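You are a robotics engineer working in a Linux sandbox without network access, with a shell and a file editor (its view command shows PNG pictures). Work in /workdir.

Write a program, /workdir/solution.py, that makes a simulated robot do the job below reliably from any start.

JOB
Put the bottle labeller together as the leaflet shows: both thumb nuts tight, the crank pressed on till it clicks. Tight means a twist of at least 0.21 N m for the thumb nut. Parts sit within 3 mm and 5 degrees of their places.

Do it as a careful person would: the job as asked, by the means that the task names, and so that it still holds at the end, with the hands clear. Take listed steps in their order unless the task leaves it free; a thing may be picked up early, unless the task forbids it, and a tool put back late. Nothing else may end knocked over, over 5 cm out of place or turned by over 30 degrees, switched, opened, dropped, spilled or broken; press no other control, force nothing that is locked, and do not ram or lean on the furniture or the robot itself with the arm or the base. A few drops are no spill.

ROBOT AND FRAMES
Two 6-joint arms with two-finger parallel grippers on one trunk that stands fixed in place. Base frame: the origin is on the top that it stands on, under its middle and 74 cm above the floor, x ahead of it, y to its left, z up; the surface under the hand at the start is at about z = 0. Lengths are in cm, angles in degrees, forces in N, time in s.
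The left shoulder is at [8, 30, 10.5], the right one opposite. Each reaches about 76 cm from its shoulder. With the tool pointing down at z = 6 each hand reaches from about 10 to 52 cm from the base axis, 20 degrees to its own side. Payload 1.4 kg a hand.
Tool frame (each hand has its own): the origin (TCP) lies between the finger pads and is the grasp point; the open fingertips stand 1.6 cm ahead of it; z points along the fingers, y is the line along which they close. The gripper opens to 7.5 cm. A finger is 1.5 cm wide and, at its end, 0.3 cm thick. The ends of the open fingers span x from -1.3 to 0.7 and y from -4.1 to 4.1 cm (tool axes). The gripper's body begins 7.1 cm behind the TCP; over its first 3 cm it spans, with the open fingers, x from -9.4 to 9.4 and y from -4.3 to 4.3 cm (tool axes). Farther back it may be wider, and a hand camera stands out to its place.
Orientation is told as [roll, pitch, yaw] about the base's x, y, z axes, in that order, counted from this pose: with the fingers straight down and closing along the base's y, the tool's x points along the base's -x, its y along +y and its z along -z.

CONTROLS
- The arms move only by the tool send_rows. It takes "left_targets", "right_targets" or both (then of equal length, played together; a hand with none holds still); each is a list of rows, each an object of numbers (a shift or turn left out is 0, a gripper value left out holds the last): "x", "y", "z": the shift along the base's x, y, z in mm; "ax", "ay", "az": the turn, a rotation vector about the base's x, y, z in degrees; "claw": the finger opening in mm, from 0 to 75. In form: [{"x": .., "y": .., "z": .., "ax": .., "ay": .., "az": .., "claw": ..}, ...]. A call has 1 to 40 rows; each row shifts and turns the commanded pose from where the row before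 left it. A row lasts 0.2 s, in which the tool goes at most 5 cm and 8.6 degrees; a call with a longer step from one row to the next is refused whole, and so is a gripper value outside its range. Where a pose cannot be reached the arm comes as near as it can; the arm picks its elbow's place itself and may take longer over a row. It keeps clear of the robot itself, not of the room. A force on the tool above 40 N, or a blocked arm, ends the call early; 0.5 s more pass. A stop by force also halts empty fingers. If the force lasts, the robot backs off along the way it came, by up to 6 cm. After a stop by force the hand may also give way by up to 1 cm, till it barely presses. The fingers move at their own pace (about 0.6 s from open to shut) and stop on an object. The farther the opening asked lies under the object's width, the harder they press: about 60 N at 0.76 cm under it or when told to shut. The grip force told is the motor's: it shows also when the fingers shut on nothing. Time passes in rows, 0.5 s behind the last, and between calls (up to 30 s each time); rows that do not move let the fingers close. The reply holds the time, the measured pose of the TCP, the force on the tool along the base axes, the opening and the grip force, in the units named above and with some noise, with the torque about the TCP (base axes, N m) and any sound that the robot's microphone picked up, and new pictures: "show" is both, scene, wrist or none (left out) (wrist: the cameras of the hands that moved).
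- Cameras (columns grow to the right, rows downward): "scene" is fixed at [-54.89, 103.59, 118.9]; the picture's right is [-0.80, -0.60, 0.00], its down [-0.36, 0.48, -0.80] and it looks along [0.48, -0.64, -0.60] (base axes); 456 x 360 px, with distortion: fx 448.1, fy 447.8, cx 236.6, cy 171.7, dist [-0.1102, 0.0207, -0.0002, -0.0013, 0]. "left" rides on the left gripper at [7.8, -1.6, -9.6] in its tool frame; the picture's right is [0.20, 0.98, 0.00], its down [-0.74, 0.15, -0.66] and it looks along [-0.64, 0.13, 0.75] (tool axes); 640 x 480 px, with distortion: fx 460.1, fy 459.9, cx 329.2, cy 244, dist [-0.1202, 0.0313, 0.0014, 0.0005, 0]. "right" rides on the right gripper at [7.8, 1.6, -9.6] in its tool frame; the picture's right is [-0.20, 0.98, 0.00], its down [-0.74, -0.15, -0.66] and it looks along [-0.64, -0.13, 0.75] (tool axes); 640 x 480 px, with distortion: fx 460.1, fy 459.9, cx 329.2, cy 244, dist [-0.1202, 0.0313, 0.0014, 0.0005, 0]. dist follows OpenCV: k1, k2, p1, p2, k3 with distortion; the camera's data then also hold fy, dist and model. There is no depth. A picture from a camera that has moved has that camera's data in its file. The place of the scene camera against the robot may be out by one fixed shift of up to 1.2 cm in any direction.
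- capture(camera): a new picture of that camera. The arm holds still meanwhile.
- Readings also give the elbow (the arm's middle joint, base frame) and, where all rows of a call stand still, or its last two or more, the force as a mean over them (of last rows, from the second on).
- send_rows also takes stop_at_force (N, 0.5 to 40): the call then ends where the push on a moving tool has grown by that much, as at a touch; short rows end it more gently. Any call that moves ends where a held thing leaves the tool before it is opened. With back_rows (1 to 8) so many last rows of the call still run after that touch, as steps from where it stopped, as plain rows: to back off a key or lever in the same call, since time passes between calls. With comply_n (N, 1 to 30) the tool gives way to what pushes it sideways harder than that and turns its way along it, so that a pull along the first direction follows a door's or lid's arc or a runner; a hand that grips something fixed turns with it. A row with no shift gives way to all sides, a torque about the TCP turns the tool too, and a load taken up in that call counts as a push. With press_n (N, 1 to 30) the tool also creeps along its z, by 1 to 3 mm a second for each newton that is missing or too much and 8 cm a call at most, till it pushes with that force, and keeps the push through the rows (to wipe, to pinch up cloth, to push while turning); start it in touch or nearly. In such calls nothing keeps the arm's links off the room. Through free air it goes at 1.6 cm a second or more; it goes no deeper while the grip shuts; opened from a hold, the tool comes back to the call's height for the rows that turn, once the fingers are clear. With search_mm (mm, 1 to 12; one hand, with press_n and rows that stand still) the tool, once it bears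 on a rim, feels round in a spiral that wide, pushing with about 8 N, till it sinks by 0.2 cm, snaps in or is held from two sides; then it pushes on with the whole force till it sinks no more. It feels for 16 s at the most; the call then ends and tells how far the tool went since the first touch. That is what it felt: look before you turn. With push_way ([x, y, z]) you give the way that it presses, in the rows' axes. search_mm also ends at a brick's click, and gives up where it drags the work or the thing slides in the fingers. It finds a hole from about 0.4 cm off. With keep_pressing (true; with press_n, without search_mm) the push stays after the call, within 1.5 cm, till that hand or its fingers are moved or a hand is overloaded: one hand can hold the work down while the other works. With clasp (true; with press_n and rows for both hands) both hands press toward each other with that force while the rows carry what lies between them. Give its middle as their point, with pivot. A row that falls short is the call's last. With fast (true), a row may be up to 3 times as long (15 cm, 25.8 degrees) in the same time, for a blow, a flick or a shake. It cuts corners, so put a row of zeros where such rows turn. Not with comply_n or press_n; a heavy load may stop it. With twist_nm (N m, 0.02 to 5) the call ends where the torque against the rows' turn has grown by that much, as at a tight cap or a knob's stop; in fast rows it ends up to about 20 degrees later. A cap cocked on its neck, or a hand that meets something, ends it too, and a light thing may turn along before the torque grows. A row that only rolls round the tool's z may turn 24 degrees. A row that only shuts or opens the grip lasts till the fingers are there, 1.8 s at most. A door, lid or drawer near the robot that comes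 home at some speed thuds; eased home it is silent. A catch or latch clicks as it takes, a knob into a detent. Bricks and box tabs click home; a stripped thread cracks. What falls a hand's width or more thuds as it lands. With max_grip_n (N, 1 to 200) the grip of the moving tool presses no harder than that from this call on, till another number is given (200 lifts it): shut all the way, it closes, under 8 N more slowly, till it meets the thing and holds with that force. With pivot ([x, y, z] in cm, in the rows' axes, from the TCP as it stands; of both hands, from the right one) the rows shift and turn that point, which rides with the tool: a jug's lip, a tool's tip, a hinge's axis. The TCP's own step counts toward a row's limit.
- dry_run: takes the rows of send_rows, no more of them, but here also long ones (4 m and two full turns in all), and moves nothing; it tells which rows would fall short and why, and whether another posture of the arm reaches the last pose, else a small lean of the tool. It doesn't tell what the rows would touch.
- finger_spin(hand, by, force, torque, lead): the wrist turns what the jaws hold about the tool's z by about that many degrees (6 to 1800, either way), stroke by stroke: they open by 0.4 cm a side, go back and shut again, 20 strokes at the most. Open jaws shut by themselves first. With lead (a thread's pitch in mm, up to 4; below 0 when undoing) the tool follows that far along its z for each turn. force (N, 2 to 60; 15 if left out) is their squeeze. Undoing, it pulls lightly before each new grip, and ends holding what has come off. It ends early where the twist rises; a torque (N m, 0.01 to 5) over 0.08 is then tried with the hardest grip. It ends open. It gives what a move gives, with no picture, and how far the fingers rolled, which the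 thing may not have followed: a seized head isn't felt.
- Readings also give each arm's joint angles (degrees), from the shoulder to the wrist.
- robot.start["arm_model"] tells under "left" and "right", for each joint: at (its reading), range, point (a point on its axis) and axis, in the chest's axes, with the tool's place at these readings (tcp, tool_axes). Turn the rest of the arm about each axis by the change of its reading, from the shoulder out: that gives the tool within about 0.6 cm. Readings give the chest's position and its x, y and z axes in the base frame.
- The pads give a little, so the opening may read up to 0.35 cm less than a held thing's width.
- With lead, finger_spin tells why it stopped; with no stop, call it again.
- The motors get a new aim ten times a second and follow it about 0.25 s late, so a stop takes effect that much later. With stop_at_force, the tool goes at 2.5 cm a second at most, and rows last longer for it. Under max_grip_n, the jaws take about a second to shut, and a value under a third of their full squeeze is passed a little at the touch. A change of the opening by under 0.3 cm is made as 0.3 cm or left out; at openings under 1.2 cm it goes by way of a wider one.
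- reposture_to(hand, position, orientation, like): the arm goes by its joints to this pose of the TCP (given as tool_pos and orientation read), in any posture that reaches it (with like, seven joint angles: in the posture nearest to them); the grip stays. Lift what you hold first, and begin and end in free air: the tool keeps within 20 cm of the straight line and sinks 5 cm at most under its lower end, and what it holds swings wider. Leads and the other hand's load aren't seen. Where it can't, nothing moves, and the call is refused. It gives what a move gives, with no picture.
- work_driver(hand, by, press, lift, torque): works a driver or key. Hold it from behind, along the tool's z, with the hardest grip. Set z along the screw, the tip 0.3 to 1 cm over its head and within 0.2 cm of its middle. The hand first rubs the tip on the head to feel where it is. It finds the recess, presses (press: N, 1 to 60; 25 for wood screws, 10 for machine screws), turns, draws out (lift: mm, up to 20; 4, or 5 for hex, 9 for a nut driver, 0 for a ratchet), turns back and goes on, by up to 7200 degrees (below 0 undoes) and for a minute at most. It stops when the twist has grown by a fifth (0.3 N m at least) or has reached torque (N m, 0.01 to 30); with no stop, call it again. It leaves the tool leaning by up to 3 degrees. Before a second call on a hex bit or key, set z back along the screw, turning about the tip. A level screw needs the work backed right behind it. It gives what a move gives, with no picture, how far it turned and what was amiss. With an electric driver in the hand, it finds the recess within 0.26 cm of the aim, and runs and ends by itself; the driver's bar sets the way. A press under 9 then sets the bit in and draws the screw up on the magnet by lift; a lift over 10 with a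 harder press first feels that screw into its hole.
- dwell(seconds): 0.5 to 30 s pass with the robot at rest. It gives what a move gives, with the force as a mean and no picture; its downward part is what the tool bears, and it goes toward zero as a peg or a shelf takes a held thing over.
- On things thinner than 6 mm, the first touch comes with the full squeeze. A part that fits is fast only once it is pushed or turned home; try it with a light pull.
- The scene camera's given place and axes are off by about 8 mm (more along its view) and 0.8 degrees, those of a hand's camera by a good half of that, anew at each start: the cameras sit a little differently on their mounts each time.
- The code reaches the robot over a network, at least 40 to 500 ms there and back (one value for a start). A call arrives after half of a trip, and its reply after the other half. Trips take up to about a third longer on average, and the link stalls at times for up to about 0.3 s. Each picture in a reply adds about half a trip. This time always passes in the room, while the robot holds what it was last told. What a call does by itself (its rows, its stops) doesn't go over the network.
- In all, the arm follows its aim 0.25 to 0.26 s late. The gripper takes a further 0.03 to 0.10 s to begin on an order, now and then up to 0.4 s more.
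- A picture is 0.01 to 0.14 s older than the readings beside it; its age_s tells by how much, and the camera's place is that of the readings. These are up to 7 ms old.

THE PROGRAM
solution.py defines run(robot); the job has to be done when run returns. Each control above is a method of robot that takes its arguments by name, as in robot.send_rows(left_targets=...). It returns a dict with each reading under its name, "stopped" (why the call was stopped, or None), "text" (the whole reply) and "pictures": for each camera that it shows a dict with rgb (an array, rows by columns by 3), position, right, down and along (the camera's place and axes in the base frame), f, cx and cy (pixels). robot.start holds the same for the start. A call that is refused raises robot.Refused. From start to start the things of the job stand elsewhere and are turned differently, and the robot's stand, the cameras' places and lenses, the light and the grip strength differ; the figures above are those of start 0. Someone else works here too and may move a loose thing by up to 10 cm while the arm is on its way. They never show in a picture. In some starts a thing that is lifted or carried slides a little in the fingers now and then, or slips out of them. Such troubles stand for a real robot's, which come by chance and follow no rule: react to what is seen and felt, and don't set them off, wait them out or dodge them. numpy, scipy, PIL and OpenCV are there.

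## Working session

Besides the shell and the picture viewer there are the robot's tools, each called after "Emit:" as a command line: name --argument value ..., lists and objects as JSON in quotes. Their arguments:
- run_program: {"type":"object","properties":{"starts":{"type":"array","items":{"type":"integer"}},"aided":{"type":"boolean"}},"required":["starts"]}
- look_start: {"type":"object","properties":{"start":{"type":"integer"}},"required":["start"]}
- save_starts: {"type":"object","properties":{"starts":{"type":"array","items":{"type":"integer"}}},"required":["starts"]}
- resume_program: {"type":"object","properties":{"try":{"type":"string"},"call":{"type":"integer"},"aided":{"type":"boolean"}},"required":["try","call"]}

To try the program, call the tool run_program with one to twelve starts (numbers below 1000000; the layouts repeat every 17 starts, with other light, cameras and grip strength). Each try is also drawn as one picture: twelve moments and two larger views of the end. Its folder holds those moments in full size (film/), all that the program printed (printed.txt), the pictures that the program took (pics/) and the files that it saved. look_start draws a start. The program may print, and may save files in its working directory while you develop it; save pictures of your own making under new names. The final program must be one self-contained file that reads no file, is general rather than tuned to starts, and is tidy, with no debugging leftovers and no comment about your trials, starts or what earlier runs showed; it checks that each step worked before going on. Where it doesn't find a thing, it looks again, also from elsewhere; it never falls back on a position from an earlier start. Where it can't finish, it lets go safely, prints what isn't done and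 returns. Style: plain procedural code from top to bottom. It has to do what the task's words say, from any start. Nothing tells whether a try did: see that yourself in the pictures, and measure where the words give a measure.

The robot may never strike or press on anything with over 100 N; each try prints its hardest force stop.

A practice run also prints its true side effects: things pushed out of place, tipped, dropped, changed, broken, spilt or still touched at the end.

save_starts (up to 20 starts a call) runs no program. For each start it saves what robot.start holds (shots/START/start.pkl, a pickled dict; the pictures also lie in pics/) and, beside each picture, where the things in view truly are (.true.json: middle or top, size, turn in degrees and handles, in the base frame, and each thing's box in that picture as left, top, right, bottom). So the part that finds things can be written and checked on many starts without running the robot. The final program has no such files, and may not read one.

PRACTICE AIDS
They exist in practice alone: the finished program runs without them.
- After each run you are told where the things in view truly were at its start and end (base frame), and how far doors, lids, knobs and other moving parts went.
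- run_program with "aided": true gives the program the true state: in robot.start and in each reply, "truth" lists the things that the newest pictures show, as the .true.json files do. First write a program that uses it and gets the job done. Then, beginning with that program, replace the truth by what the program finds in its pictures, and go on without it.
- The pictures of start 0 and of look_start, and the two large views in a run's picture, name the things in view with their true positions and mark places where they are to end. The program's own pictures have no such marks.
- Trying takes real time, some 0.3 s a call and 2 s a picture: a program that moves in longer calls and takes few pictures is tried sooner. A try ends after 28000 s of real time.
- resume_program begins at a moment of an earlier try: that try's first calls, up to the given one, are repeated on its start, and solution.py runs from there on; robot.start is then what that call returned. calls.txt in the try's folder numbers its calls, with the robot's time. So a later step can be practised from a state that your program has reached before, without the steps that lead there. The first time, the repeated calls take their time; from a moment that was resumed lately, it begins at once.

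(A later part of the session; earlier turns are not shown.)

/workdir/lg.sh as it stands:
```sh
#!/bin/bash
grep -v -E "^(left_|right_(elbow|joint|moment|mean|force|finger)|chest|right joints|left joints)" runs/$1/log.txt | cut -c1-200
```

Emit:
run_program --starts '[307,308,309,310,311,312,314,315,316,317]'

```text
start 307: the program ran to its end; ended at 2186 s after 1177 calls; force stops 0; side effects: none; picture: runs/017_start307/film.png
truly, at the start (base frame, cm): reel plate middle [39.8, 24.0, 1.9], turned -81.0 degrees; label reel middle [25.0, 23.7, 3.1], turned -122.0 degrees; reel cover middle [42.5, 11.1, 1.9], turned -81.0 degrees; guide roller middle [18.3, -53.5, 1.1], turned -80.0 degrees; guide roller middle [36.4, -32.2, 3.3], turned 90.0 degrees; press roller middle [27.1, -54.3, 3.3], turned -102.0 degrees; bridge bar middle [24.8, -44.0, 2.0], turned -84.0 degrees; peel plate middle [42.3, -53.4, 3.6], turned -84.0 degrees; winding spool middle [47.6, -54.2, 3.5], turned -34.0 degrees; thumb nut middle [28.5, 7.6, 1.5], turned -121.0 degrees; crank middle [38.6, -43.6, 1.8], turned -130.0 degrees; parts board middle [34.7, 16.9, 0.4], turned -81.0 degrees; parts board middle [33.9, -45.1, 1.1], turned -84.0 degrees
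truly, at the end (base frame, cm): reel plate middle [36.3, -7.9, 2.7], turned -100.0 degrees; label reel middle [36.4, -7.9, 4.2], turned 147.0 degrees; reel cover middle [36.3, -7.9, 7.0], turned -97.0 degrees; guide roller middle [29.6, -18.2, 4.1], turned -149.0 degrees; guide roller middle [29.5, -14.6, 4.1], turned 134.0 degrees; press roller middle [29.5, -25.3, 4.1], turned 167.0 degrees; bridge bar middle [29.5, -20.0, 7.2], turned 90.0 degrees; peel plate middle [36.5, -26.0, 4.5], turned 0.0 degrees; winding spool middle [38.0, -19.5, 4.3], turned 92.0 degrees; thumb nut middle [36.3, -7.8, 8.8], turned -110.0 degrees; thumb nut middle [29.5, -21.8, 8.3], turned 166.0 degrees; crank middle [39.8, -19.5, 9.3], turned -90.0 degrees; parts board middle [33.9, -45.1, 1.1], turned -84.0 degrees; labeller deck middle [34.5, -15.0, 4.8], turned -90.0 degrees; parts board middle [34.7, 16.9, 0.4], turned -81.0 degrees; leaflet middle [61.9, -15.6, 13.3], turned -89.0 degrees
The thumb nut 1 is tight at 0.41 N m.
the right hand was stopped on its way
the right hand was stopped
The thumb nut 2 is tight at 0.37 N m.
The labeller is put together.
real 1618 s, cpu 111 s, 274 MB, 1177 calls, 178 pics

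start 308: the program ran to its end; ended at 2067 s after 1065 calls; force stops 0; side effects: none; picture: runs/017_start308/film.png
truly, at the start (base frame, cm): reel plate middle [46.9, 25.5, 1.9], turned -145.0 degrees; label reel middle [22.6, 19.2, 3.1], turned -15.0 degrees; reel cover middle [34.9, 9.1, 1.9], turned -19.0 degrees; guide roller middle [31.9, -34.1, 3.3], turned -47.0 degrees; guide roller middle [25.8, -55.4, 3.3], turned 174.0 degrees; press roller middle [49.8, -45.3, 1.5], turned 88.0 degrees; bridge bar middle [23.1, -42.5, 2.0], turned -91.0 degrees; peel plate middle [39.4, -53.9, 3.6], turned -91.0 degrees; winding spool middle [33.0, -44.7, 3.5], turned 161.0 degrees; thumb nut middle [36.4, 24.9, 1.5], turned 97.0 degrees; thumb nut middle [26.1, 9.6, 1.5], turned -97.0 degrees; crank middle [33.1, -52.6, 1.8], turned -145.0 degrees; parts board middle [32.1, -44.7, 1.1], turned -91.0 degrees; parts board middle [32.9, 16.7, 0.4], turned -97.0 degrees; labeller deck middle [34.5, -15.0, 4.8], turned -90.0 degrees; leaflet middle [60.8, -10.1, 13.3], turned -90.0 degrees
truly, at the end (base frame, cm): reel plate middle [36.3, -7.8, 2.7], turned 179.0 degrees; label reel middle [36.3, -7.9, 4.2], turned 30.0 degrees; reel cover middle [36.3, -7.9, 7.0], turned -34.0 degrees; guide roller middle [29.5, -18.3, 4.1], turned 43.0 degrees; guide roller middle [29.6, -14.6, 4.1], turned -126.0 degrees; press roller middle [29.5, -25.4, 4.1], turned -105.0 degrees; bridge bar middle [29.6, -19.9, 7.2], turned 90.0 degrees; peel plate middle [36.5, -26.0, 4.5], turned 0.0 degrees; winding spool middle [38.0, -19.4, 4.3], turned -180.0 degrees; thumb nut middle [29.5, -21.8, 8.3], turned -122.0 degrees; thumb nut middle [36.3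, -7.8, 8.8], turned 15.0 degrees; crank middle [39.8, -19.5, 9.3], turned -89.0 degrees; parts board middle [32.1, -44.7, 1.1], turned -91.0 degrees; labeller deck middle [34.5, -15.0, 4.8], turned -90.0 degrees; parts board middle [32.9, 16.7, 0.4], turned -97.0 degrees
The thumb nut 1 is tight at 0.38 N m.
The thumb nut 2 is tight at 0.49 N m.
The labeller is put together.
real 1500 s, cpu 103 s, 273 MB, 1065 calls, 170 pics

start 309: the program ran to its end; ended at 1708 s after 768 calls; force stops 1, the hardest at 40 N; side effects: none; picture: runs/017_start309/film.png
truly, at the start (base frame, cm): reel plate middle [41.7, 27.8, 1.9], turned -16.0 degrees; label reel middle [24.7, 18.4, 3.1], turned -169.0 degrees; reel cover middle [43.3, 6.1, 1.9], turned 90.0 degrees; guide roller middle [34.1, -28.9, 2.5], turned 111.0 degrees; guide roller middle [46.2, -54.9, 3.3], turned 179.0 degrees; press roller middle [37.9, -54.8, 3.3], turned -126.0 degrees; bridge bar middle [25.5, -42.0, 2.0], turned -90.0 degrees; peel plate middle [42.0, -53.0, 3.6], turned -90.0 degrees; winding spool middle [49.0, -38.2, 3.2], turned 39.0 degrees; thumb nut middle [27.8, 3.0, 1.5], turned -72.0 degrees; thumb nut middle [22.7, 4.4, 1.5], turned 86.0 degrees; crank middle [32.3, -40.1, 1.8], turned -179.0 degrees; parts board middle [34.5, -44.0, 1.1], turned -90.0 degrees; parts board middle [34.0, 14.2, 0.4], turned -87.0 degrees; leaflet middle [59.6, -4.7, 13.3], turned -91.0 degrees; labeller deck middle [34.5, -15.0, 4.8], turned -90.0 degrees
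truly, at the end (base frame, cm): reel plate middle [35.8, -8.7, 2.7], turned 18.0 degrees; label reel middle [35.8, -8.7, 4.2], turned -130.0 degrees; reel cover middle [35.8, -8.7, 7.0], turned 69.0 degrees; guide roller middle [28.3, -14.7, 4.1], turned 112.0 degrees; guide roller middle [46.2, -54.9, 3.3], turned 179.0 degrees; press roller middle [37.9, -54.8, 3.3], turned -126.0 degrees; bridge bar middle [25.5, -42.0, 2.0], turned -90.0 degrees; peel plate middle [42.0, -53.0, 3.6], turned -90.0 degrees; winding spool middle [49.0, -38.2, 3.2], turned 39.0 degrees; thumb nut middle [35.8, -8.6, 8.8], turned -123.0 degrees; thumb nut middle [22.7, 4.4, 1.5], turned 86.0 degrees; crank middle [32.3, -40.1, 1.8], turned -179.0 degrees; parts board middle [34.5, -44.0, 1.1], turned -90.0 degrees; labeller deck middle [33.2, -15.6, 4.8], turned -96.0 degrees; parts board middle [34.0, 14.2, 0.4], turned -87.0 degrees
the label reel is no longer where it was
The thumb nut 1 is tight at 0.37 N m.
the right hand was stopped on its way
no grasp was found for the guide roller 2
no grasp was found for the guide roller 2
no grasp was found for the guide roller 2
no grasp was found for the guide roller 2
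Not in place: guide roller 2, press roller, bridge bar, thumb nut 2, peel plate, winding spool, crank
real 1154 s, cpu 123 s, 269 MB, 768 calls, 179 pics

start 310: the program ran to its end; ended at 1256 s after 518 calls; force stops 0; side effects: none; picture: runs/017_start310/film.png
truly, at the start (base frame, cm): reel plate middle [47.1, 26.7, 1.8], turned 167.0 degrees; label reel middle [27.9, 25.6, 3.1], turned 147.0 degrees; reel cover middle [34.2, 7.4, 1.9], turned 88.0 degrees; guide roller middle [34.9, -59.5, 1.1], turned 179.0 degrees; guide roller middle [40.9, -29.2, 2.0], turned -123.0 degrees; press roller middle [42.1, -41.4, 3.3], turned -39.0 degrees; bridge bar middle [25.2, -42.0, 2.0], turned -91.0 degrees; peel plate middle [41.6, -53.3, 3.6], turned -91.0 degrees; winding spool middle [26.2, -55.9, 3.5], turned -159.0 degrees; thumb nut middle [21.1, 7.6, 1.5], turned -134.0 degrees; crank middle [45.0, -34.3, 1.8], turned 59.0 degrees; labeller deck middle [34.5, -15.0, 4.8], turned -90.0 degrees; parts board middle [34.2, -44.2, 1.1], turned -91.0 degrees; parts board middle [33.7, 13.5, 0.4], turned -93.0 degrees; leaflet middle [61.0, -7.5, 13.3], turned -90.0 degrees
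truly, at the end (base frame, cm): reel plate middle [36.3, -7.9, 2.7], turned 37.0 degrees; label reel middle [36.3, -7.9, 4.2], turned 163.0 degrees; reel cover middle [36.4, -7.8, 7.0], turned 59.0 degrees; guide roller middle [27.6, -41.9, 1.9], turned -1.0 degrees; guide roller middle [40.9, -29.2, 2.0], turned -123.0 degrees; press roller middle [42.1, -41.4, 3.3], turned -39.0 degrees; bridge bar middle [25.2, -42.0, 2.0], turned -91.0 degrees; peel plate middle [41.6, -53.3, 3.6], turned -91.0 degrees; winding spool middle [26.2, -55.9, 3.5], turned -159.0 degrees; thumb nut middle [36.3, -7.8, 8.8], turned 116.0 degrees; thumb nut middle [21.1, 7.6, 1.5], turned -134.0 degrees; crank middle [45.0, -34.3, 1.8], turned 59.0 degrees; parts board middle [34.2, -44.2, 1.1], turned -91.0 degrees; labeller deck middle [34.5, -15.0, 4.8], turned -90.0 degrees; parts board middle [33.7, 13.5, 0.4], turned -93.0 degrees
the left hand was stopped on its way
The thumb nut 1 is tight at 0.38 N m.
the right hand was stopped on its way
no grasp was found for the guide roller 1
no grasp was found for the guide roller 1
no grasp was found for the guide roller 1
no grasp was found for the guide roller 1
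Not in place: guide roller 1, guide roller 2, press roller, bridge bar, thumb nut 2, peel plate, winding spool, crank
real 941 s, cpu 91 s, 270 MB, 518 calls, 106 pics

start 311: the program ran to its end; ended at 2064 s after 1077 calls; force stops 0; side effects: none; picture: runs/017_start311/film.png
truly, at the start (base frame, cm): reel plate middle [42.3, 22.9, 1.8], turned -45.0 degrees; label reel middle [32.3, 0.1, 3.1], turned -177.0 degrees; reel cover middle [20.3, 5.4, 1.5], turned -10.0 degrees; guide roller middle [28.3, -57.4, 3.3], turned -17.0 degrees; guide roller middle [28.1, -62.4, 3.3], turned 47.0 degrees; press roller middle [30.6, -52.5, 3.3], turned 171.0 degrees; bridge bar middle [22.8, -48.9, 2.0], turned -86.0 degrees; peel plate middle [40.0, -58.8, 3.6], turned -86.0 degrees; winding spool middle [37.4, -41.1, 3.5], turned 86.0 degrees; thumb nut middle [40.0, 1.6, 1.5], turned 119.0 degrees; thumb nut middle [25.5, 22.7, 0.8], turned 0.0 degrees; crank middle [43.1, -51.5, 1.8], turned -9.0 degrees; labeller deck middle [34.5, -20.0, 4.8], turned -90.0 degrees; parts board middle [34.5, 9.0, 0.4], turned -90.0 degrees; parts board middle [31.9, -50.3, 1.1], turned -86.0 degrees; leaflet middle [60.8, -12.5, 13.3], turned -87.0 degrees
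truly, at the end (base frame, cm): reel plate middle [36.4, -12.8, 2.7], turned -17.0 degrees; label reel middle [36.4, -12.8, 4.2], turned 168.0 degrees; reel cover middle [36.3, -12.8, 7.0], turned 21.0 degrees; guide roller middle [29.5, -19.7, 4.1], turned 147.0 degrees; press roller middle [29.5, -30.3, 4.1], turned 156.0 degrees; bridge bar middle [29.5, -25.0, 7.2], turned 90.0 degrees; peel plate middle [36.5, -31.0, 4.5], turned 0.0 degrees; winding spool middle [38.1, -24.5, 4.3], turned 90.0 degrees; thumb nut middle [29.5, -26.8, 8.3], turned 140.0 degrees; thumb nut middle [36.3, -12.8, 8.8], turned -46.0 degrees; crank middle [39.8, -24.5, 9.3], turned -91.0 degrees; parts board middle [32.2, -50.3, 1.1], turned -86.0 degrees; labeller deck middle [34.5, -20.0, 4.8], turned -90.0 degrees; parts board middle [34.5, 9.0, 0.4], turned -90.0 degrees; leaflet middle [60.8, -12.5, 13.3], turned -87.0 degrees
The thumb nut 1 is tight at 0.39 N m.
The thumb nut 2 is tight at 0.38 N m.
The labeller is put together.
real 1523 s, cpu 93 s, 271 MB, 1077 calls, 159 pics

start 312: the program ran to its end; ended at 1998 s after 950 calls; force stops 0; side effects: none; picture: runs/017_start312/film.png
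truly, at the start (base frame, cm): reel plate middle [42.3, 19.9, 1.9], turned 75.0 degrees; label reel middle [20.9, 25.9, 3.1], turned 166.0 degrees; reel cover middle [39.4, 7.8, 1.9], turned -93.0 degrees; guide roller middle [26.7, -41.8, 3.3], turned -168.0 degrees; guide roller middle [48.4, -39.9, 2.5], turned 166.0 degrees; press roller middle [32.7, -38.3, 3.3], turned 4.0 degrees; bridge bar middle [23.2, -44.3, 2.0], turned -82.0 degrees; peel plate middle [41.1, -52.8, 3.6], turned -82.0 degrees; winding spool middle [41.2, -36.7, 3.5], turned -99.0 degrees; thumb nut middle [20.7, 5.4, 1.5], turned -60.0 degrees; crank middle [35.6, -52.0, 1.8], turned 65.0 degrees; parts board middle [33.0, 15.2, 0.4], turned -93.0 degrees; parts board middle [32.4, -45.0, 1.1], turned -82.0 degrees; parts board middle [45.3, 20.0, -27.3], turned -90.0 degrees
truly, at the end (base frame, cm): reel plate middle [36.2, -7.8, 2.7], turned 52.0 degrees; label reel middle [36.3, -7.8, 4.2], turned 59.0 degrees; reel cover middle [36.4, -7.8, 7.0], turned -109.0 degrees; guide roller middle [29.5, -14.6, 4.1], turned -92.0 degrees; thumb nut middle [29.5, -21.8, 8.3], turned -83.0 degrees; parts board middle [32.4, -45.0, 1.1], turned -82.0 degrees; labeller deck middle [34.5, -15.0, 4.8], turned -90.0 degrees; parts board middle [33.0, 15.2, 0.4], turned -93.0 degrees; leaflet middle [58.2, -11.9, 13.3], turned -90.0 degrees
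The thumb nut 1 is tight at 0.44 N m.
the right hand was stopped on its way
The thumb nut 2 is tight at 0.40 N m.
The labeller is put together.
real 1393 s, cpu 91 s, 272 MB, 950 calls, 152 pics

start 314: the program ran to its end; ended at 2547 s after 1079 calls; force stops 0; side effects: none; picture: runs/017_start314/film.png
truly, at the start (base frame, cm): reel plate middle [36.8, 26.1, 1.9], turned -74.0 degrees; label reel middle [25.6, 26.1, 3.1], turned 156.0 degrees; reel cover middle [42.2, 12.4, 1.9], turned -13.0 degrees; guide roller middle [35.8, -29.2, 2.4], turned 9.0 degrees; guide roller middle [25.0, -54.4, 3.3], turned 161.0 degrees; press roller middle [16.9, -49.8, 1.5], turned -84.0 degrees; bridge bar middle [25.5, -42.0, 2.0], turned -90.0 degrees; peel plate middle [42.0, -53.0, 3.6], turned -90.0 degrees; winding spool middle [48.6, -49.7, 3.3], turned 180.0 degrees; thumb nut middle [29.3, 12.1, 1.5], turned 127.0 degrees; crank middle [43.3, -40.6, 1.8], turned 133.0 degrees; labeller deck middle [34.5, -15.0, 4.8], turned -90.0 degrees; parts board middle [34.5, 15.2, 0.4], turned -83.0 degrees; parts board middle [34.5, -44.0, 1.1], turned -90.0 degrees; leaflet middle [60.3, -8.6, 13.3], turned -91.0 degrees
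truly, at the end (base frame, cm): reel plate middle [36.2, -7.8, 2.7], turned -84.0 degrees; label reel middle [36.3, -7.9, 4.2], turned 66.0 degrees; reel cover middle [36.3, -7.8, 7.0], turned -59.0 degrees; guide roller middle [29.5, -18.2, 4.1], turned 15.0 degrees; guide roller middle [29.5, -14.6, 4.1], turned -50.0 degrees; press roller middle [29.5, -25.5, 4.1], turned -118.0 degrees; bridge bar middle [29.5, -19.9, 7.2], turned 91.0 degrees; peel plate middle [36.5, -26.2, 4.5], turned 0.0 degrees; winding spool middle [38.0, -19.5, 4.3], turned 176.0 degrees; thumb nut middle [29.5, -21.8, 8.3], turned 54.0 degrees; thumb nut middle [36.3, -7.8, 8.8], turned 56.0 degrees; crank middle [39.8, -19.5, 9.3], turned -90.0 degrees; parts board middle [34.5, -44.0, 1.1], turned -90.0 degrees; labeller deck middle [34.5, -15.0, 4.8], turned -90.0 degrees; parts board middle [34.5, 15.2, 0.4], turned -83.0 degrees
The thumb nut 1 is tight at 0.38 N m.
the right hand was stopped on its way
the right hand was stopped on its way
The thumb nut 2 is tight at 0.39 N m.
The labeller is put together.
real 1747 s, cpu 113 s, 271 MB, 1079 calls, 175 pics

start 315: the program ran to its end; ended at 824 s after 401 calls; force stops 0; side effects: none; picture: runs/017_start315/film.png
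truly, at the start (base frame, cm): reel plate middle [39.6, 26.2, 1.8], turned -129.0 degrees; label reel middle [21.5, 20.2, 3.1], turned 17.0 degrees; reel cover middle [41.2, 9.3, 1.9], turned -50.0 degrees; guide roller middle [29.3, -37.9, 3.3], turned -6.0 degrees; guide roller middle [51.0, -40.6, 1.1], turned -89.0 degrees; press roller middle [36.9, -50.7, 3.3], turned 127.0 degrees; bridge bar middle [25.5, -42.0, 2.0], turned -90.0 degrees; peel plate middle [42.0, -53.0, 3.6], turned -90.0 degrees; winding spool middle [40.3, -38.4, 3.5], turned 159.0 degrees; thumb nut middle [27.5, 13.2, 1.5], turned 90.0 degrees; thumb nut middle [30.9, 7.9, 1.5], turned -80.0 degrees; crank middle [40.5, -31.1, 1.4], turned -6.0 degrees; parts board middle [34.5, -44.0, 1.1], turned -90.0 degrees; parts board middle [33.4, 12.6, 0.4], turned -92.0 degrees; leaflet middle [58.4, 1.0, 13.3], turned -89.0 degrees; labeller deck middle [34.5, -15.0, 4.8], turned -90.0 degrees
truly, at the end (base frame, cm): reel plate middle [36.3, -7.9, 2.7], turned 87.0 degrees; label reel middle [36.2, -7.9, 4.3], turned 51.0 degrees; reel cover middle [42.9, 4.9, 1.9], turned -124.0 degrees; guide roller middle [29.3, -37.9, 3.3], turned -6.0 degrees; guide roller middle [51.0, -40.6, 1.1], turned -89.0 degrees; press roller middle [36.9, -50.7, 3.3], turned 127.0 degrees; bridge bar middle [25.5, -42.0, 2.0], turned -90.0 degrees; peel plate middle [42.0, -53.0, 3.6], turned -90.0 degrees; winding spool middle [40.3, -38.4, 3.5], turned 159.0 degrees; crank middle [40.5, -31.1, 1.4], turned -6.0 degrees; parts board middle [34.5, -44.0, 1.1], turned -90.0 degrees; labeller deck middle [34.5, -15.0, 4.8], turned -90.0 degrees; parts board middle [33.4, 12.5, 0.4], turned -92.0 degrees
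the fingers missed the reel cover
the left hand was stopped
the fingers missed the reel cover
the fingers missed the reel cover
the fingers missed the reel cover
Not in place: reel cover, thumb nut 1, guide roller 1, guide roller 2, press roller, bridge bar, thumb nut 2, peel plate, winding spool, crank
real 572 s, cpu 77 s, 272 MB, 401 calls, 119 pics

start 316: the program ran to its end; ended at 2913 s after 1546 calls; force stops 0; side effects: none; picture: runs/017_start316/film.png
truly, at the start (base frame, cm): reel plate middle [38.6, 23.3, 1.9], turned -132.0 degrees; label reel middle [22.7, 12.6, 3.1], turned 105.0 degrees; reel cover middle [45.6, 5.6, 1.9], turned -5.0 degrees; guide roller middle [28.2, -28.9, 2.1], turned -7.0 degrees; guide roller middle [17.2, -42.2, 1.1], turned -89.0 degrees; press roller middle [30.9, -51.4, 3.3], turned -46.0 degrees; bridge bar middle [25.5, -42.0, 2.0], turned -90.0 degrees; peel plate middle [42.0, -53.0, 3.6], turned -90.0 degrees; winding spool middle [48.8, -35.8, 3.2], turned 40.0 degrees; thumb nut middle [25.6, 0.6, 1.2], turned 44.0 degrees; thumb nut middle [34.5, 0.5, 1.1], turned -70.0 degrees; crank middle [37.5, -50.3, 1.8], turned -48.0 degrees; parts board middle [34.5, 14.0, 0.4], turned -90.0 degrees; parts board middle [34.5, -44.0, 1.1], turned -90.0 degrees; leaflet middle [61.1, 3.2, 13.3], turned -90.0 degrees; labeller deck middle [34.5, -15.0, 4.8], turned -90.0 degrees
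truly, at the end (base frame, cm): reel plate middle [36.2, -7.7, 2.7], turned -139.0 degrees; label reel middle [36.3, -7.8, 4.2], turned 158.0 degrees; reel cover middle [36.3, -7.8, 7.0], turned -22.0 degrees; guide roller middle [29.4, -18.0, 4.1], turned -36.0 degrees; guide roller middle [29.4, -14.5, 4.1], turned 137.0 degrees; press roller middle [29.2, -25.3, 4.1], turned 104.0 degrees; bridge bar middle [29.4, -19.9, 7.2], turned 89.0 degrees; peel plate middle [42.0, -53.0, 3.6], turned -90.0 degrees; winding spool middle [48.8, -35.8, 3.2], turned 40.0 degrees; thumb nut middle [20.2, -8.0, 0.7], turned -74.0 degrees; thumb nut middle [36.3, -7.8, 8.8], turned -102.0 degrees; crank middle [37.5, -50.4, 1.8], turned -48.0 degrees; parts board middle [34.5, -44.0, 1.1], turned -90.0 degrees; labeller deck middle [34.4, -14.9, 4.8], turned -91.0 degrees; parts board middle [34.5, 14.0, 0.4], turned -90.0 degrees
the right hand was stopped
The thumb nut 1 is tight at 0.40 N m.
the right hand was stopped on its way
the right hand was stopped on its way
the thumb nut 2 does not come to sit in its place
the thumb nut 2 does not come to sit in its place
the thumb nut 2 does not come to sit in its place
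no grasp was found for the thumb nut 2
Not in place: thumb nut 2, peel plate, winding spool, crank
real 1814 s, cpu 174 s, 271 MB, 1546 calls, 281 pics

start 317: the program ran to its end; ended at 2733 s after 1311 calls; force stops 0; side effects: none; picture: runs/017_start317/film.png
truly, at the start (base frame, cm): reel plate middle [22.3, 10.9, 1.9], turned 172.0 degrees; label reel middle [22.8, 22.1, 2.8], turned -96.0 degrees; reel cover middle [40.9, -1.3, 1.9], turned -85.0 degrees; guide roller middle [48.2, -55.3, 1.1], turned 96.0 degrees; guide roller middle [31.1, -52.2, 3.3], turned 151.0 degrees; press roller middle [29.0, -58.2, 3.3], turned 37.0 degrees; bridge bar middle [22.5, -46.0, 2.0], turned -88.0 degrees; peel plate middle [39.4, -56.3, 3.6], turned -88.0 degrees; winding spool middle [42.3, -38.1, 3.5], turned -52.0 degrees; thumb nut middle [29.0, -1.2, 1.5], turned 97.0 degrees; thumb nut middle [38.6, 7.1, 1.5], turned -46.0 degrees; crank middle [44.9, -48.8, 1.5], turned 9.0 degrees; parts board middle [31.5, -47.6, 1.1], turned -88.0 degrees; parts board middle [29.6, 8.1, 0.4], turned -90.0 degrees; labeller deck middle [34.5, -20.0, 4.8], turned -90.0 degrees; leaflet middle [58.2, -10.3, 13.3], turned -94.0 degrees
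truly, at the end (base frame, cm): reel plate middle [36.3, -12.8, 2.7], turned 95.0 degrees; label reel middle [36.2, -12.9, 4.2], turned -91.0 degrees; reel cover middle [36.3, -12.9, 7.0], turned -88.0 degrees; guide roller middle [29.6, -19.6, 4.1], turned 180.0 degrees; press roller middle [29.5, -30.4, 4.1], turned 170.0 degrees; bridge bar middle [29.5, -24.9, 7.2], turned 90.0 degrees; peel plate middle [36.5, -31.0, 4.5], turned 0.0 degrees; winding spool middle [38.0, -24.4, 4.3], turned 0.0 degrees; thumb nut middle [36.3, -12.8, 8.8], turned 141.0 degrees; thumb nut middle [29.5, -26.8, 8.3], turned 109.0 degrees; crank middle [39.8, -24.5, 9.3], turned -90.0 degrees; parts board middle [31.5, -47.6, 1.1], turned -88.0 degrees; labeller deck middle [34.5, -20.0, 4.8], turned -90.0 degrees; leaflet middle [58.2, -10.3, 13.3], turned -94.0 degrees; parts board middle [29.6, 8.1, 0.4], turned -90.0 degrees
The thumb nut 1 is tight at 0.38 N m.
no free way for the right hand
no free way for the right hand
no free way for the right hand
no free way for the right hand
no free way for the right hand
no free way for the right hand
no free way for the right hand
no free way for the right hand
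no free way for the right hand
no free way for the right hand
no free way for the right hand
no free way for the right hand
The thumb nut 2 is tight at 0.37 N m.
no free way for the right hand
no free way for the right hand
The labeller is put together.
real 1875 s, cpu 193 s, 274 MB, 1311 calls, 256 pics
```

```bash
cd /workdir; for s in 307 309 310 312 314 316 317; do echo "== $s"; ./lg.sh 017_start$s | grep -E " (trouble|search|again|resync|hop) |heard| ! " | cut -c1-260 | grep -v "torque against" | head -24; done
```

```text
== 307
 338 ! {'stopped': 'stopped in row 6 (right hand): the torque grew by the amount asked; the commanded pose is now the measured one', 'stopped in row 6 (right hand)': 'the torque grew by the amount ask
 559 ! {'stopped': 'stopped in row 8 (right hand): the held thing left the tool; the commanded pose is now the measured one', 'stopped in row 8 (right hand)': 'the held thing left the tool; the comman
 559   1094 trouble  text=the right hand was stopped on its way | stopped in row 8 (right hand): the held thing left the tool; the commanded pose is now the measured one
 580   1134 search bridge bar score=0.61 at=[24.92 -42.24 1.62]
 614   1193 hop bridge bar lead=-0.20 hop=[-0.03 -0.20 0.00] height=0.14
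 625   1206 hop bridge bar lead=-0.20 hop=[-0.06 -0.38 0.00] height=0.14
 638   1220 hop bridge bar lead=-0.20 hop=[-0.00 -0.02 0.00] height=0.11
 651   1235 hop bridge bar lead=-0.20 hop=[-0.21 -0.17 0.00] height=0.12
 664   1249 hop bridge bar lead=-0.20 hop=[0.15 -0.23 0.00] height=0.15
 678   1265 hop bridge bar lead=-0.20 hop=[-0.09 -0.56 0.00] height=0.13
 691   1279 hop bridge bar lead=-0.20 hop=[0.02 0.15 0.00] height=0.12
 785   1428 trouble  text=the right hand was stopped | None
 927 ! {'stopped': 'stopped in row 8 (right hand): the torque grew by the amount asked; the commanded pose is now the measured one', 'stopped in row 8 (right hand)': 'the torque grew by the amount ask
1165 ! {'heard': 'snap'}
== 309
 125    284 trouble  text=the label reel is no longer where it was | None
 151    351 search label reel score=0.81 at=[28.44 12.53 0.95]
 277    595 again deck share=0.66 moved=[-1.3 1.5 0.5 -0.0 0.0 0.1]
 406 ! {'stopped': 'stopped in row 16 (right hand): the torque grew by the amount asked; the commanded pose is now the measured one', 'stopped in row 16 (right hand)': 'the torque grew by the amount a
 467   1059 hop guide roller 1 lead=-0.05 hop=[0.01 -0.05 0.00] height=0.34
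 481   1076 hop guide roller 1 lead=-0.05 hop=[0.05 -0.23 0.00] height=0.35
 539   1186 search guide roller 1 score=0.71 at=[31.04 -16.30 1.76]
 617   1340 search guide roller 2 score=0.55 at=[29.30 -17.70 2.48]
 637   1390 search guide roller 2 score=0.51 at=[33.75 -26.31 2.66]
 655 ! {'stopped': 'stopped in row 2 (right hand): the force on the tool passed its limit at 40 N (the readings are from after the stop); the commanded pose is now the measured one', 'stops so far': '
 656 ! {'stops so far': '1, the hardest at 40 N'}
 656   1432 resync right off=[13.0 3.3 27.2 1.5 -4.7 0.7]
 657 ! {'stopped': 'stopped in row 4 (right hand): the held thing left the tool; the commanded pose is now the measured one', 'stops so far': '1, the hardest at 40 N', 'stopped in row 4 (right hand)':
 657   1434 trouble  text=the right hand was stopped on its way | stopped in row 4 (right hand): the held thing left the tool; the commanded pose is now the measured one
 658 ! {'stops so far': '1, the hardest at 40 N'}
 659 ! {'stops so far': '1, the hardest at 40 N'}
 660 ! {'stops so far': '1, the hardest at 40 N'}
 661 ! {'stops so far': '1, the hardest at 40 N'}
 662 ! {'stops so far': '1, the hardest at 40 N'}
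 663 ! {'stops so far': '1, the hardest at 40 N'}
 664 ! {'stops so far': '1, the hardest at 40 N'}
 666 ! {'stops so far': '1, the hardest at 40 N'}
 668 ! {'stops so far': '1, the hardest at 40 N'}
 670 ! {'stops so far': '1, the hardest at 40 N'}
== 310
 235 ! {'stopped': 'stopped in row 7 (left hand): the held thing left the tool; the commanded pose is now the measured one', 'stopped in row 7 (left hand)': 'the held thing left the tool; the commande
 235    542 trouble  text=the left hand was stopped on its way | stopped in row 7 (left hand): the held thing left the tool; the commanded pose is now the measured one
 255    582 search thumb nut 1 score=0.76 at=[26.91 15.29 0.82]
 406 ! {'stopped': 'stopped in row 16 (right hand): the torque grew by the amount asked; the commanded pose is now the measured one', 'stopped in row 16 (right hand)': 'the torque grew by the amount a
 453 ! {'stopped': 'stopped in row 26 (right hand): the held thing left the tool; the commanded pose is now the measured one', 'heard': 'thud', 'stopped in row 26 (right hand)': 'the held thing left t
 453   1093 trouble  text=the right hand was stopped on its way | stopped in row 26 (right hand): the held thing left the tool; the commanded pose is now the measured one
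 473   1146 search guide roller 1 score=0.57 at=[27.72 -39.63 2.09]
 479   1163 trouble  text=no grasp was found for the guide roller 1 | None
 490   1188 trouble  text=no grasp was found for the guide roller 1 | None
 501   1213 trouble  text=no grasp was found for the guide roller 1 | None
 512   1240 trouble  text=no grasp was found for the guide roller 1 | None
== 312
 350 ! {'stopped': 'stopped in row 6 (right hand): the torque grew by the amount asked; the commanded pose is now the measured one', 'stopped in row 6 (right hand)': 'the torque grew by the amount ask
 547 ! {'right hand out of reach, approached as far as the arm can': "row 6 (row 6: the arm would meet the robot's body; short by 1.5 cm and 3.0 degrees)"}
 547   1167 trouble  text=the right hand was stopped on its way | None
 728 ! {'stopped': 'stopped in row 5 (right hand): the torque grew by the amount asked; the commanded pose is now the measured one', 'stopped in row 5 (right hand)': 'the torque grew by the amount ask
 938 ! {'heard': 'snap'}
== 314
 383 ! {'stopped': 'stopped in row 18 (right hand): the torque grew by the amount asked; the commanded pose is now the measured one', 'stopped in row 18 (right hand)': 'the torque grew by the amount a
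 526 ! {'right hand out of reach, approached as far as the arm can': "row 28 (row 28: the arm would meet the robot's body; short by 0.6 cm and 2.0 degrees)"}
 526   1268 trouble  text=the right hand was stopped on its way | None
 551 ! {'right hand out of reach, approached as far as the arm can': "row 9 (row 9: the arm would meet the robot's body; short by 0.4 cm and 1.0 degrees)"}
 551   1319 trouble  text=the right hand was stopped on its way | None
 589   1424 search press roller score=0.67 at=[19.84 -15.42 -0.25]
 761   1796 hop thumb nut 2 lead=-0.30 hop=[0.04 -0.30 0.00] height=0.37
 864 ! {'stopped': 'stopped in row 11 (right hand): the torque grew by the amount asked; the commanded pose is now the measured one', 'stopped in row 11 (right hand)': 'the torque grew by the amount a
1067 ! {'heard': 'snap'}
== 316
 268    530 search thumb nut 1 score=0.67 at=[19.89 -21.76 -0.08]
 289 ! {'stopped': 'stopped in row 7 (right hand): the held thing left the tool; the commanded pose is now the measured one', 'stopped in row 7 (right hand)': 'the held thing left the tool; the comman
 289    578 trouble  text=the right hand was stopped | stopped in row 7 (right hand): the held thing left the tool; the commanded pose is now the measured one
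 309    633 search thumb nut 1 score=0.67 at=[19.88 -22.04 0.13]
 435 ! {'stopped': 'stopped in row 18 (right hand): the torque grew by the amount asked; the commanded pose is now the measured one', 'stopped in row 18 (right hand)': 'the torque grew by the amount a
 474 ! {'right hand out of reach, approached as far as the arm can': "row 38 (row 38: the arm would meet the robot's body; short by 0.8 cm and 3.0 degrees)"}
 474   1038 trouble  text=the right hand was stopped on its way | None
 615   1284 search guide roller 2 score=0.59 at=[29.56 -19.99 1.60]
 797 ! {'stopped': 'stopped in row 13 (right hand): the held thing left the tool; the commanded pose is now the measured one', 'stopped in row 13 (right hand)': 'the held thing left the tool; the comm
 797   1635 trouble  text=the right hand was stopped on its way | stopped in row 13 (right hand): the held thing left the tool; the commanded pose is now the measured one
 817   1692 search thumb nut 2 score=0.64 at=[25.02 -5.41 -0.51]
1043   2077 trouble  text=the thumb nut 2 does not come to sit in its place | None
1257   2424 again deck share=0.63 moved=[-0.4 3.1 -0.9 0.0 -0.0 -0.3]
1282   2475 trouble  text=the thumb nut 2 does not come to sit in its place | None
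1469   2784 again deck share=0.58 moved=[1.2 4.0 -1.5 -0.0 0.0 -0.2]
1528   2879 trouble  text=the thumb nut 2 does not come to sit in its place | None
1540   2898 trouble  text=no grasp was found for the thumb nut 2 | None
== 317
 136    321 search label reel score=0.74 at=[29.09 27.65 0.17]
 376 ! {'stopped': 'stopped in row 16 (right hand): the torque grew by the amount asked; the commanded pose is now the measured one', 'stopped in row 16 (right hand)': 'the torque grew by the amount a
 475   1033 trouble  text=no free way for the right hand | None
 509   1112 search guide roller 2 score=0.70 at=[43.86 -56.34 1.34]
 528   1148 trouble  text=no free way for the right hand | None
 561   1226 search guide roller 2 score=0.70 at=[48.79 -56.08 1.43]
 580   1268 trouble  text=no free way for the right hand | None
 613   1337 search guide roller 2 score=0.70 at=[48.42 -55.96 1.35]
 615   1342 resync right off=[-30.8 7.0 -0.7 3.1 10.3 -0.1]
 617   1347 resync right off=[32.3 -8.3 4.7 -7.9 -2.5 -7.2]
 632   1379 trouble  text=no free way for the right hand | None
 649   1413 resync right off=[-14.1 2.8 0.4 0.3 5.5 -0.1]
 655   1425 resync right off=[11.8 -3.7 1.0 0.4 -4.7 -1.3]
 666   1453 search guide roller 2 score=0.73 at=[48.38 -57.21 1.40]
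 875   1844 again right board share=0.81 moved=[-0.4 -1.6 -0.0 -0.0 0.0 -0.1]
 997 ! {'stopped': 'stopped in row 39 (right hand): the torque grew by the amount asked; the commanded pose is now the measured one', 'stopped in row 39 (right hand)': 'the torque grew by the amount a
1102   2364 again deck share=0.62 moved=[0.3 0.7 0.0 0.0 -0.0 0.0]
1170   2485 search crank score=0.68 at=[45.68 -47.37 1.05]
1177   2510 trouble  text=no free way for the right hand | None
1190   2534 trouble  text=no free way for the right hand | None
1200   2549 resync right off=[-23.3 9.7 -3.0 2.8 5.9 -0.0]
1203   2562 resync right off=[21.2 -9.6 11.5 0.2 5.9 0.8]
1298 ! {'heard': 'snap'}
```

```bash
cd /workdir && ./lg.sh 017_start315 | awk '$1>150' | grep -v -E " (over|lower|follow) " | head -70
```

```text
 153    354 load label reel share=0.39 count=277 all=[0.32 0.26 0.25 0.22 0.24 0.39 0.30 0.27] moved=[-2.9 -0.8 2.6 0.1 -5.7 -0.1] pic47
 153    354 deck deck share=0.30 count=400 moved=[-0.7 -0.3 -0.5 0.1 0.1 -0.0] pic47
 156    357 load label reel share=0.44 count=279 all=[0.44 0.27 0.32 0.21 0.23 0.26 0.37 0.30] moved=[1.0 -0.5 -1.1 -0.4 1.7 0.2] pic48
 156    357 deck deck share=0.34 count=386 moved=[-1.8 -0.9 -0.7 -0.1 0.1 0.0] pic48
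 184    399 pinned label reel free=0.58 score=0.67 off=[0.20 0.11 0.00]
 184    399 locate label reel score=0.67 moved=[1.3 0.6 4.8 -0.6 0.2 0.0] pic49
 184    399 check label reel beside=0.03 over=0.17 lean=0.08
 184    399 mount reel cover real=380.62
 190    417 locate reel cover score=0.54 moved=[-1.4 -0.3 0.8 -0.0 0.4 0.0] pic52
 190    417 check reel cover beside=17.38 over=-4.78 lean=0.00
 190    417 plan reel cover hand=left final=True costs=[0.33 0.47 1.70] tilts=[24.00 24.00] at=[40.90 9.40 2.21]
 195    426 approach reel cover score=0.50 moved=[-1.5 2.6 -4.3 -0.3 -0.8 -0.0] pic55
 202    435 closed reel cover width=0.00 off=[-0.16 -0.00 -0.07] force=40.40
 202    435 trouble  text=the fingers missed the reel cover | None
 206    440 mount reel cover real=396.93
 214    457 locate reel cover score=0.13 moved=[0.7 0.0 -0.5 -0.0 -0.0 0.0] pic56
 228    484 search reel cover score=0.75 at=[42.58 8.34 0.97]
 234    500 locate reel cover score=0.55 moved=[-1.8 1.3 0.3 -1.5 1.6 -0.0] pic66
 234    500 check reel cover beside=16.90 over=-4.91 lean=1.65
 234    500 plan reel cover hand=left final=True costs=[0.38 0.47 1.70] tilts=[25.19 24.00] at=[42.38 8.48 2.10]
 239    507 approach reel cover score=0.50 moved=[-1.2 1.5 -3.8 0.1 -0.5 0.0] pic69
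 246    515 closed reel cover width=2.44 off=[-0.07 -0.00 -0.05] force=35.80
 247 ! {'stopped': 'stopped in row 3 (left hand): the held thing left the tool; the commanded pose is now the measured one', 'stopped in row 3 (left hand)': 'the held thing left the tool; the commande
 247    516 trouble  text=the left hand was stopped | stopped in row 3 (left hand): the held thing left the tool; the commanded pose is now the measured one
 251    521 mount reel cover real=435.92
 267    556 search reel cover score=0.75 at=[43.18 7.05 1.05]
 274    576 locate reel cover score=0.50 moved=[0.2 1.3 1.1 -0.4 1.8 -0.0] pic77
 274    576 check reel cover beside=16.37 over=-4.72 lean=0.82
 274    576 plan reel cover hand=left final=True costs=[0.38 0.48 1.70] tilts=[23.43 24.00] at=[43.18 7.18 2.25]
 279    586 approach reel cover score=0.29 moved=[0.2 -0.2 0.7 -0.0 -0.4 0.0] pic80
 286    594 closed reel cover width=0.00 off=[0.01 0.00 -0.13] force=40.20
 286    594 trouble  text=the fingers missed the reel cover | None
 290    599 mount reel cover real=466.86
 298    616 locate reel cover score=0.30 moved=[0.1 -0.7 -1.1 -2.5 -0.0 0.0] pic81
 312    645 search reel cover score=0.79 at=[42.96 7.37 0.90]
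 318    659 locate reel cover score=0.62 moved=[1.4 -1.8 2.1 -0.1 -0.5 0.0] pic91
 318    659 check reel cover beside=16.35 over=-4.70 lean=1.51
 318    659 plan reel cover hand=left final=True costs=[0.45 0.48 1.70] tilts=[24.43 24.00] at=[43.08 7.19 2.20]
 323    669 approach reel cover score=0.62 moved=[-0.8 2.4 -4.7 -0.6 0.2 -0.0] pic94
 330    677 closed reel cover width=0.00 off=[0.21 -0.00 -0.02] force=33.40
 330    677 trouble  text=the fingers missed the reel cover | None
 334    683 mount reel cover real=505.30
 342    698 locate reel cover score=0.18 moved=[-0.2 0.2 0.1 0.3 0.7 -0.0] pic95
 356    728 search reel cover score=0.75 at=[43.03 5.74 1.10]
 362    747 locate reel cover score=0.28 moved=[0.3 0.6 -0.2 0.6 -3.6 0.1] pic105
 377    777 search reel cover score=0.68 at=[43.03 5.90 0.84]
 383    794 locate reel cover score=0.62 moved=[-1.3 0.5 2.6 0.3 -0.1 0.0] pic115
 383    794 check reel cover beside=15.05 over=-4.63 lean=1.55
 383    794 plan reel cover hand=left final=True costs=[0.36 0.47 1.70] tilts=[25.35 24.00] at=[42.88 5.98 2.20]
 388    802 approach reel cover score=0.28 moved=[-0.3 -0.0 -0.7 0.0 -0.1 0.0] pic118
 395    811 closed reel cover width=0.00 off=[0.02 -0.00 -0.00] force=36.80
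 395    811 trouble  text=the fingers missed the reel cover | None
```

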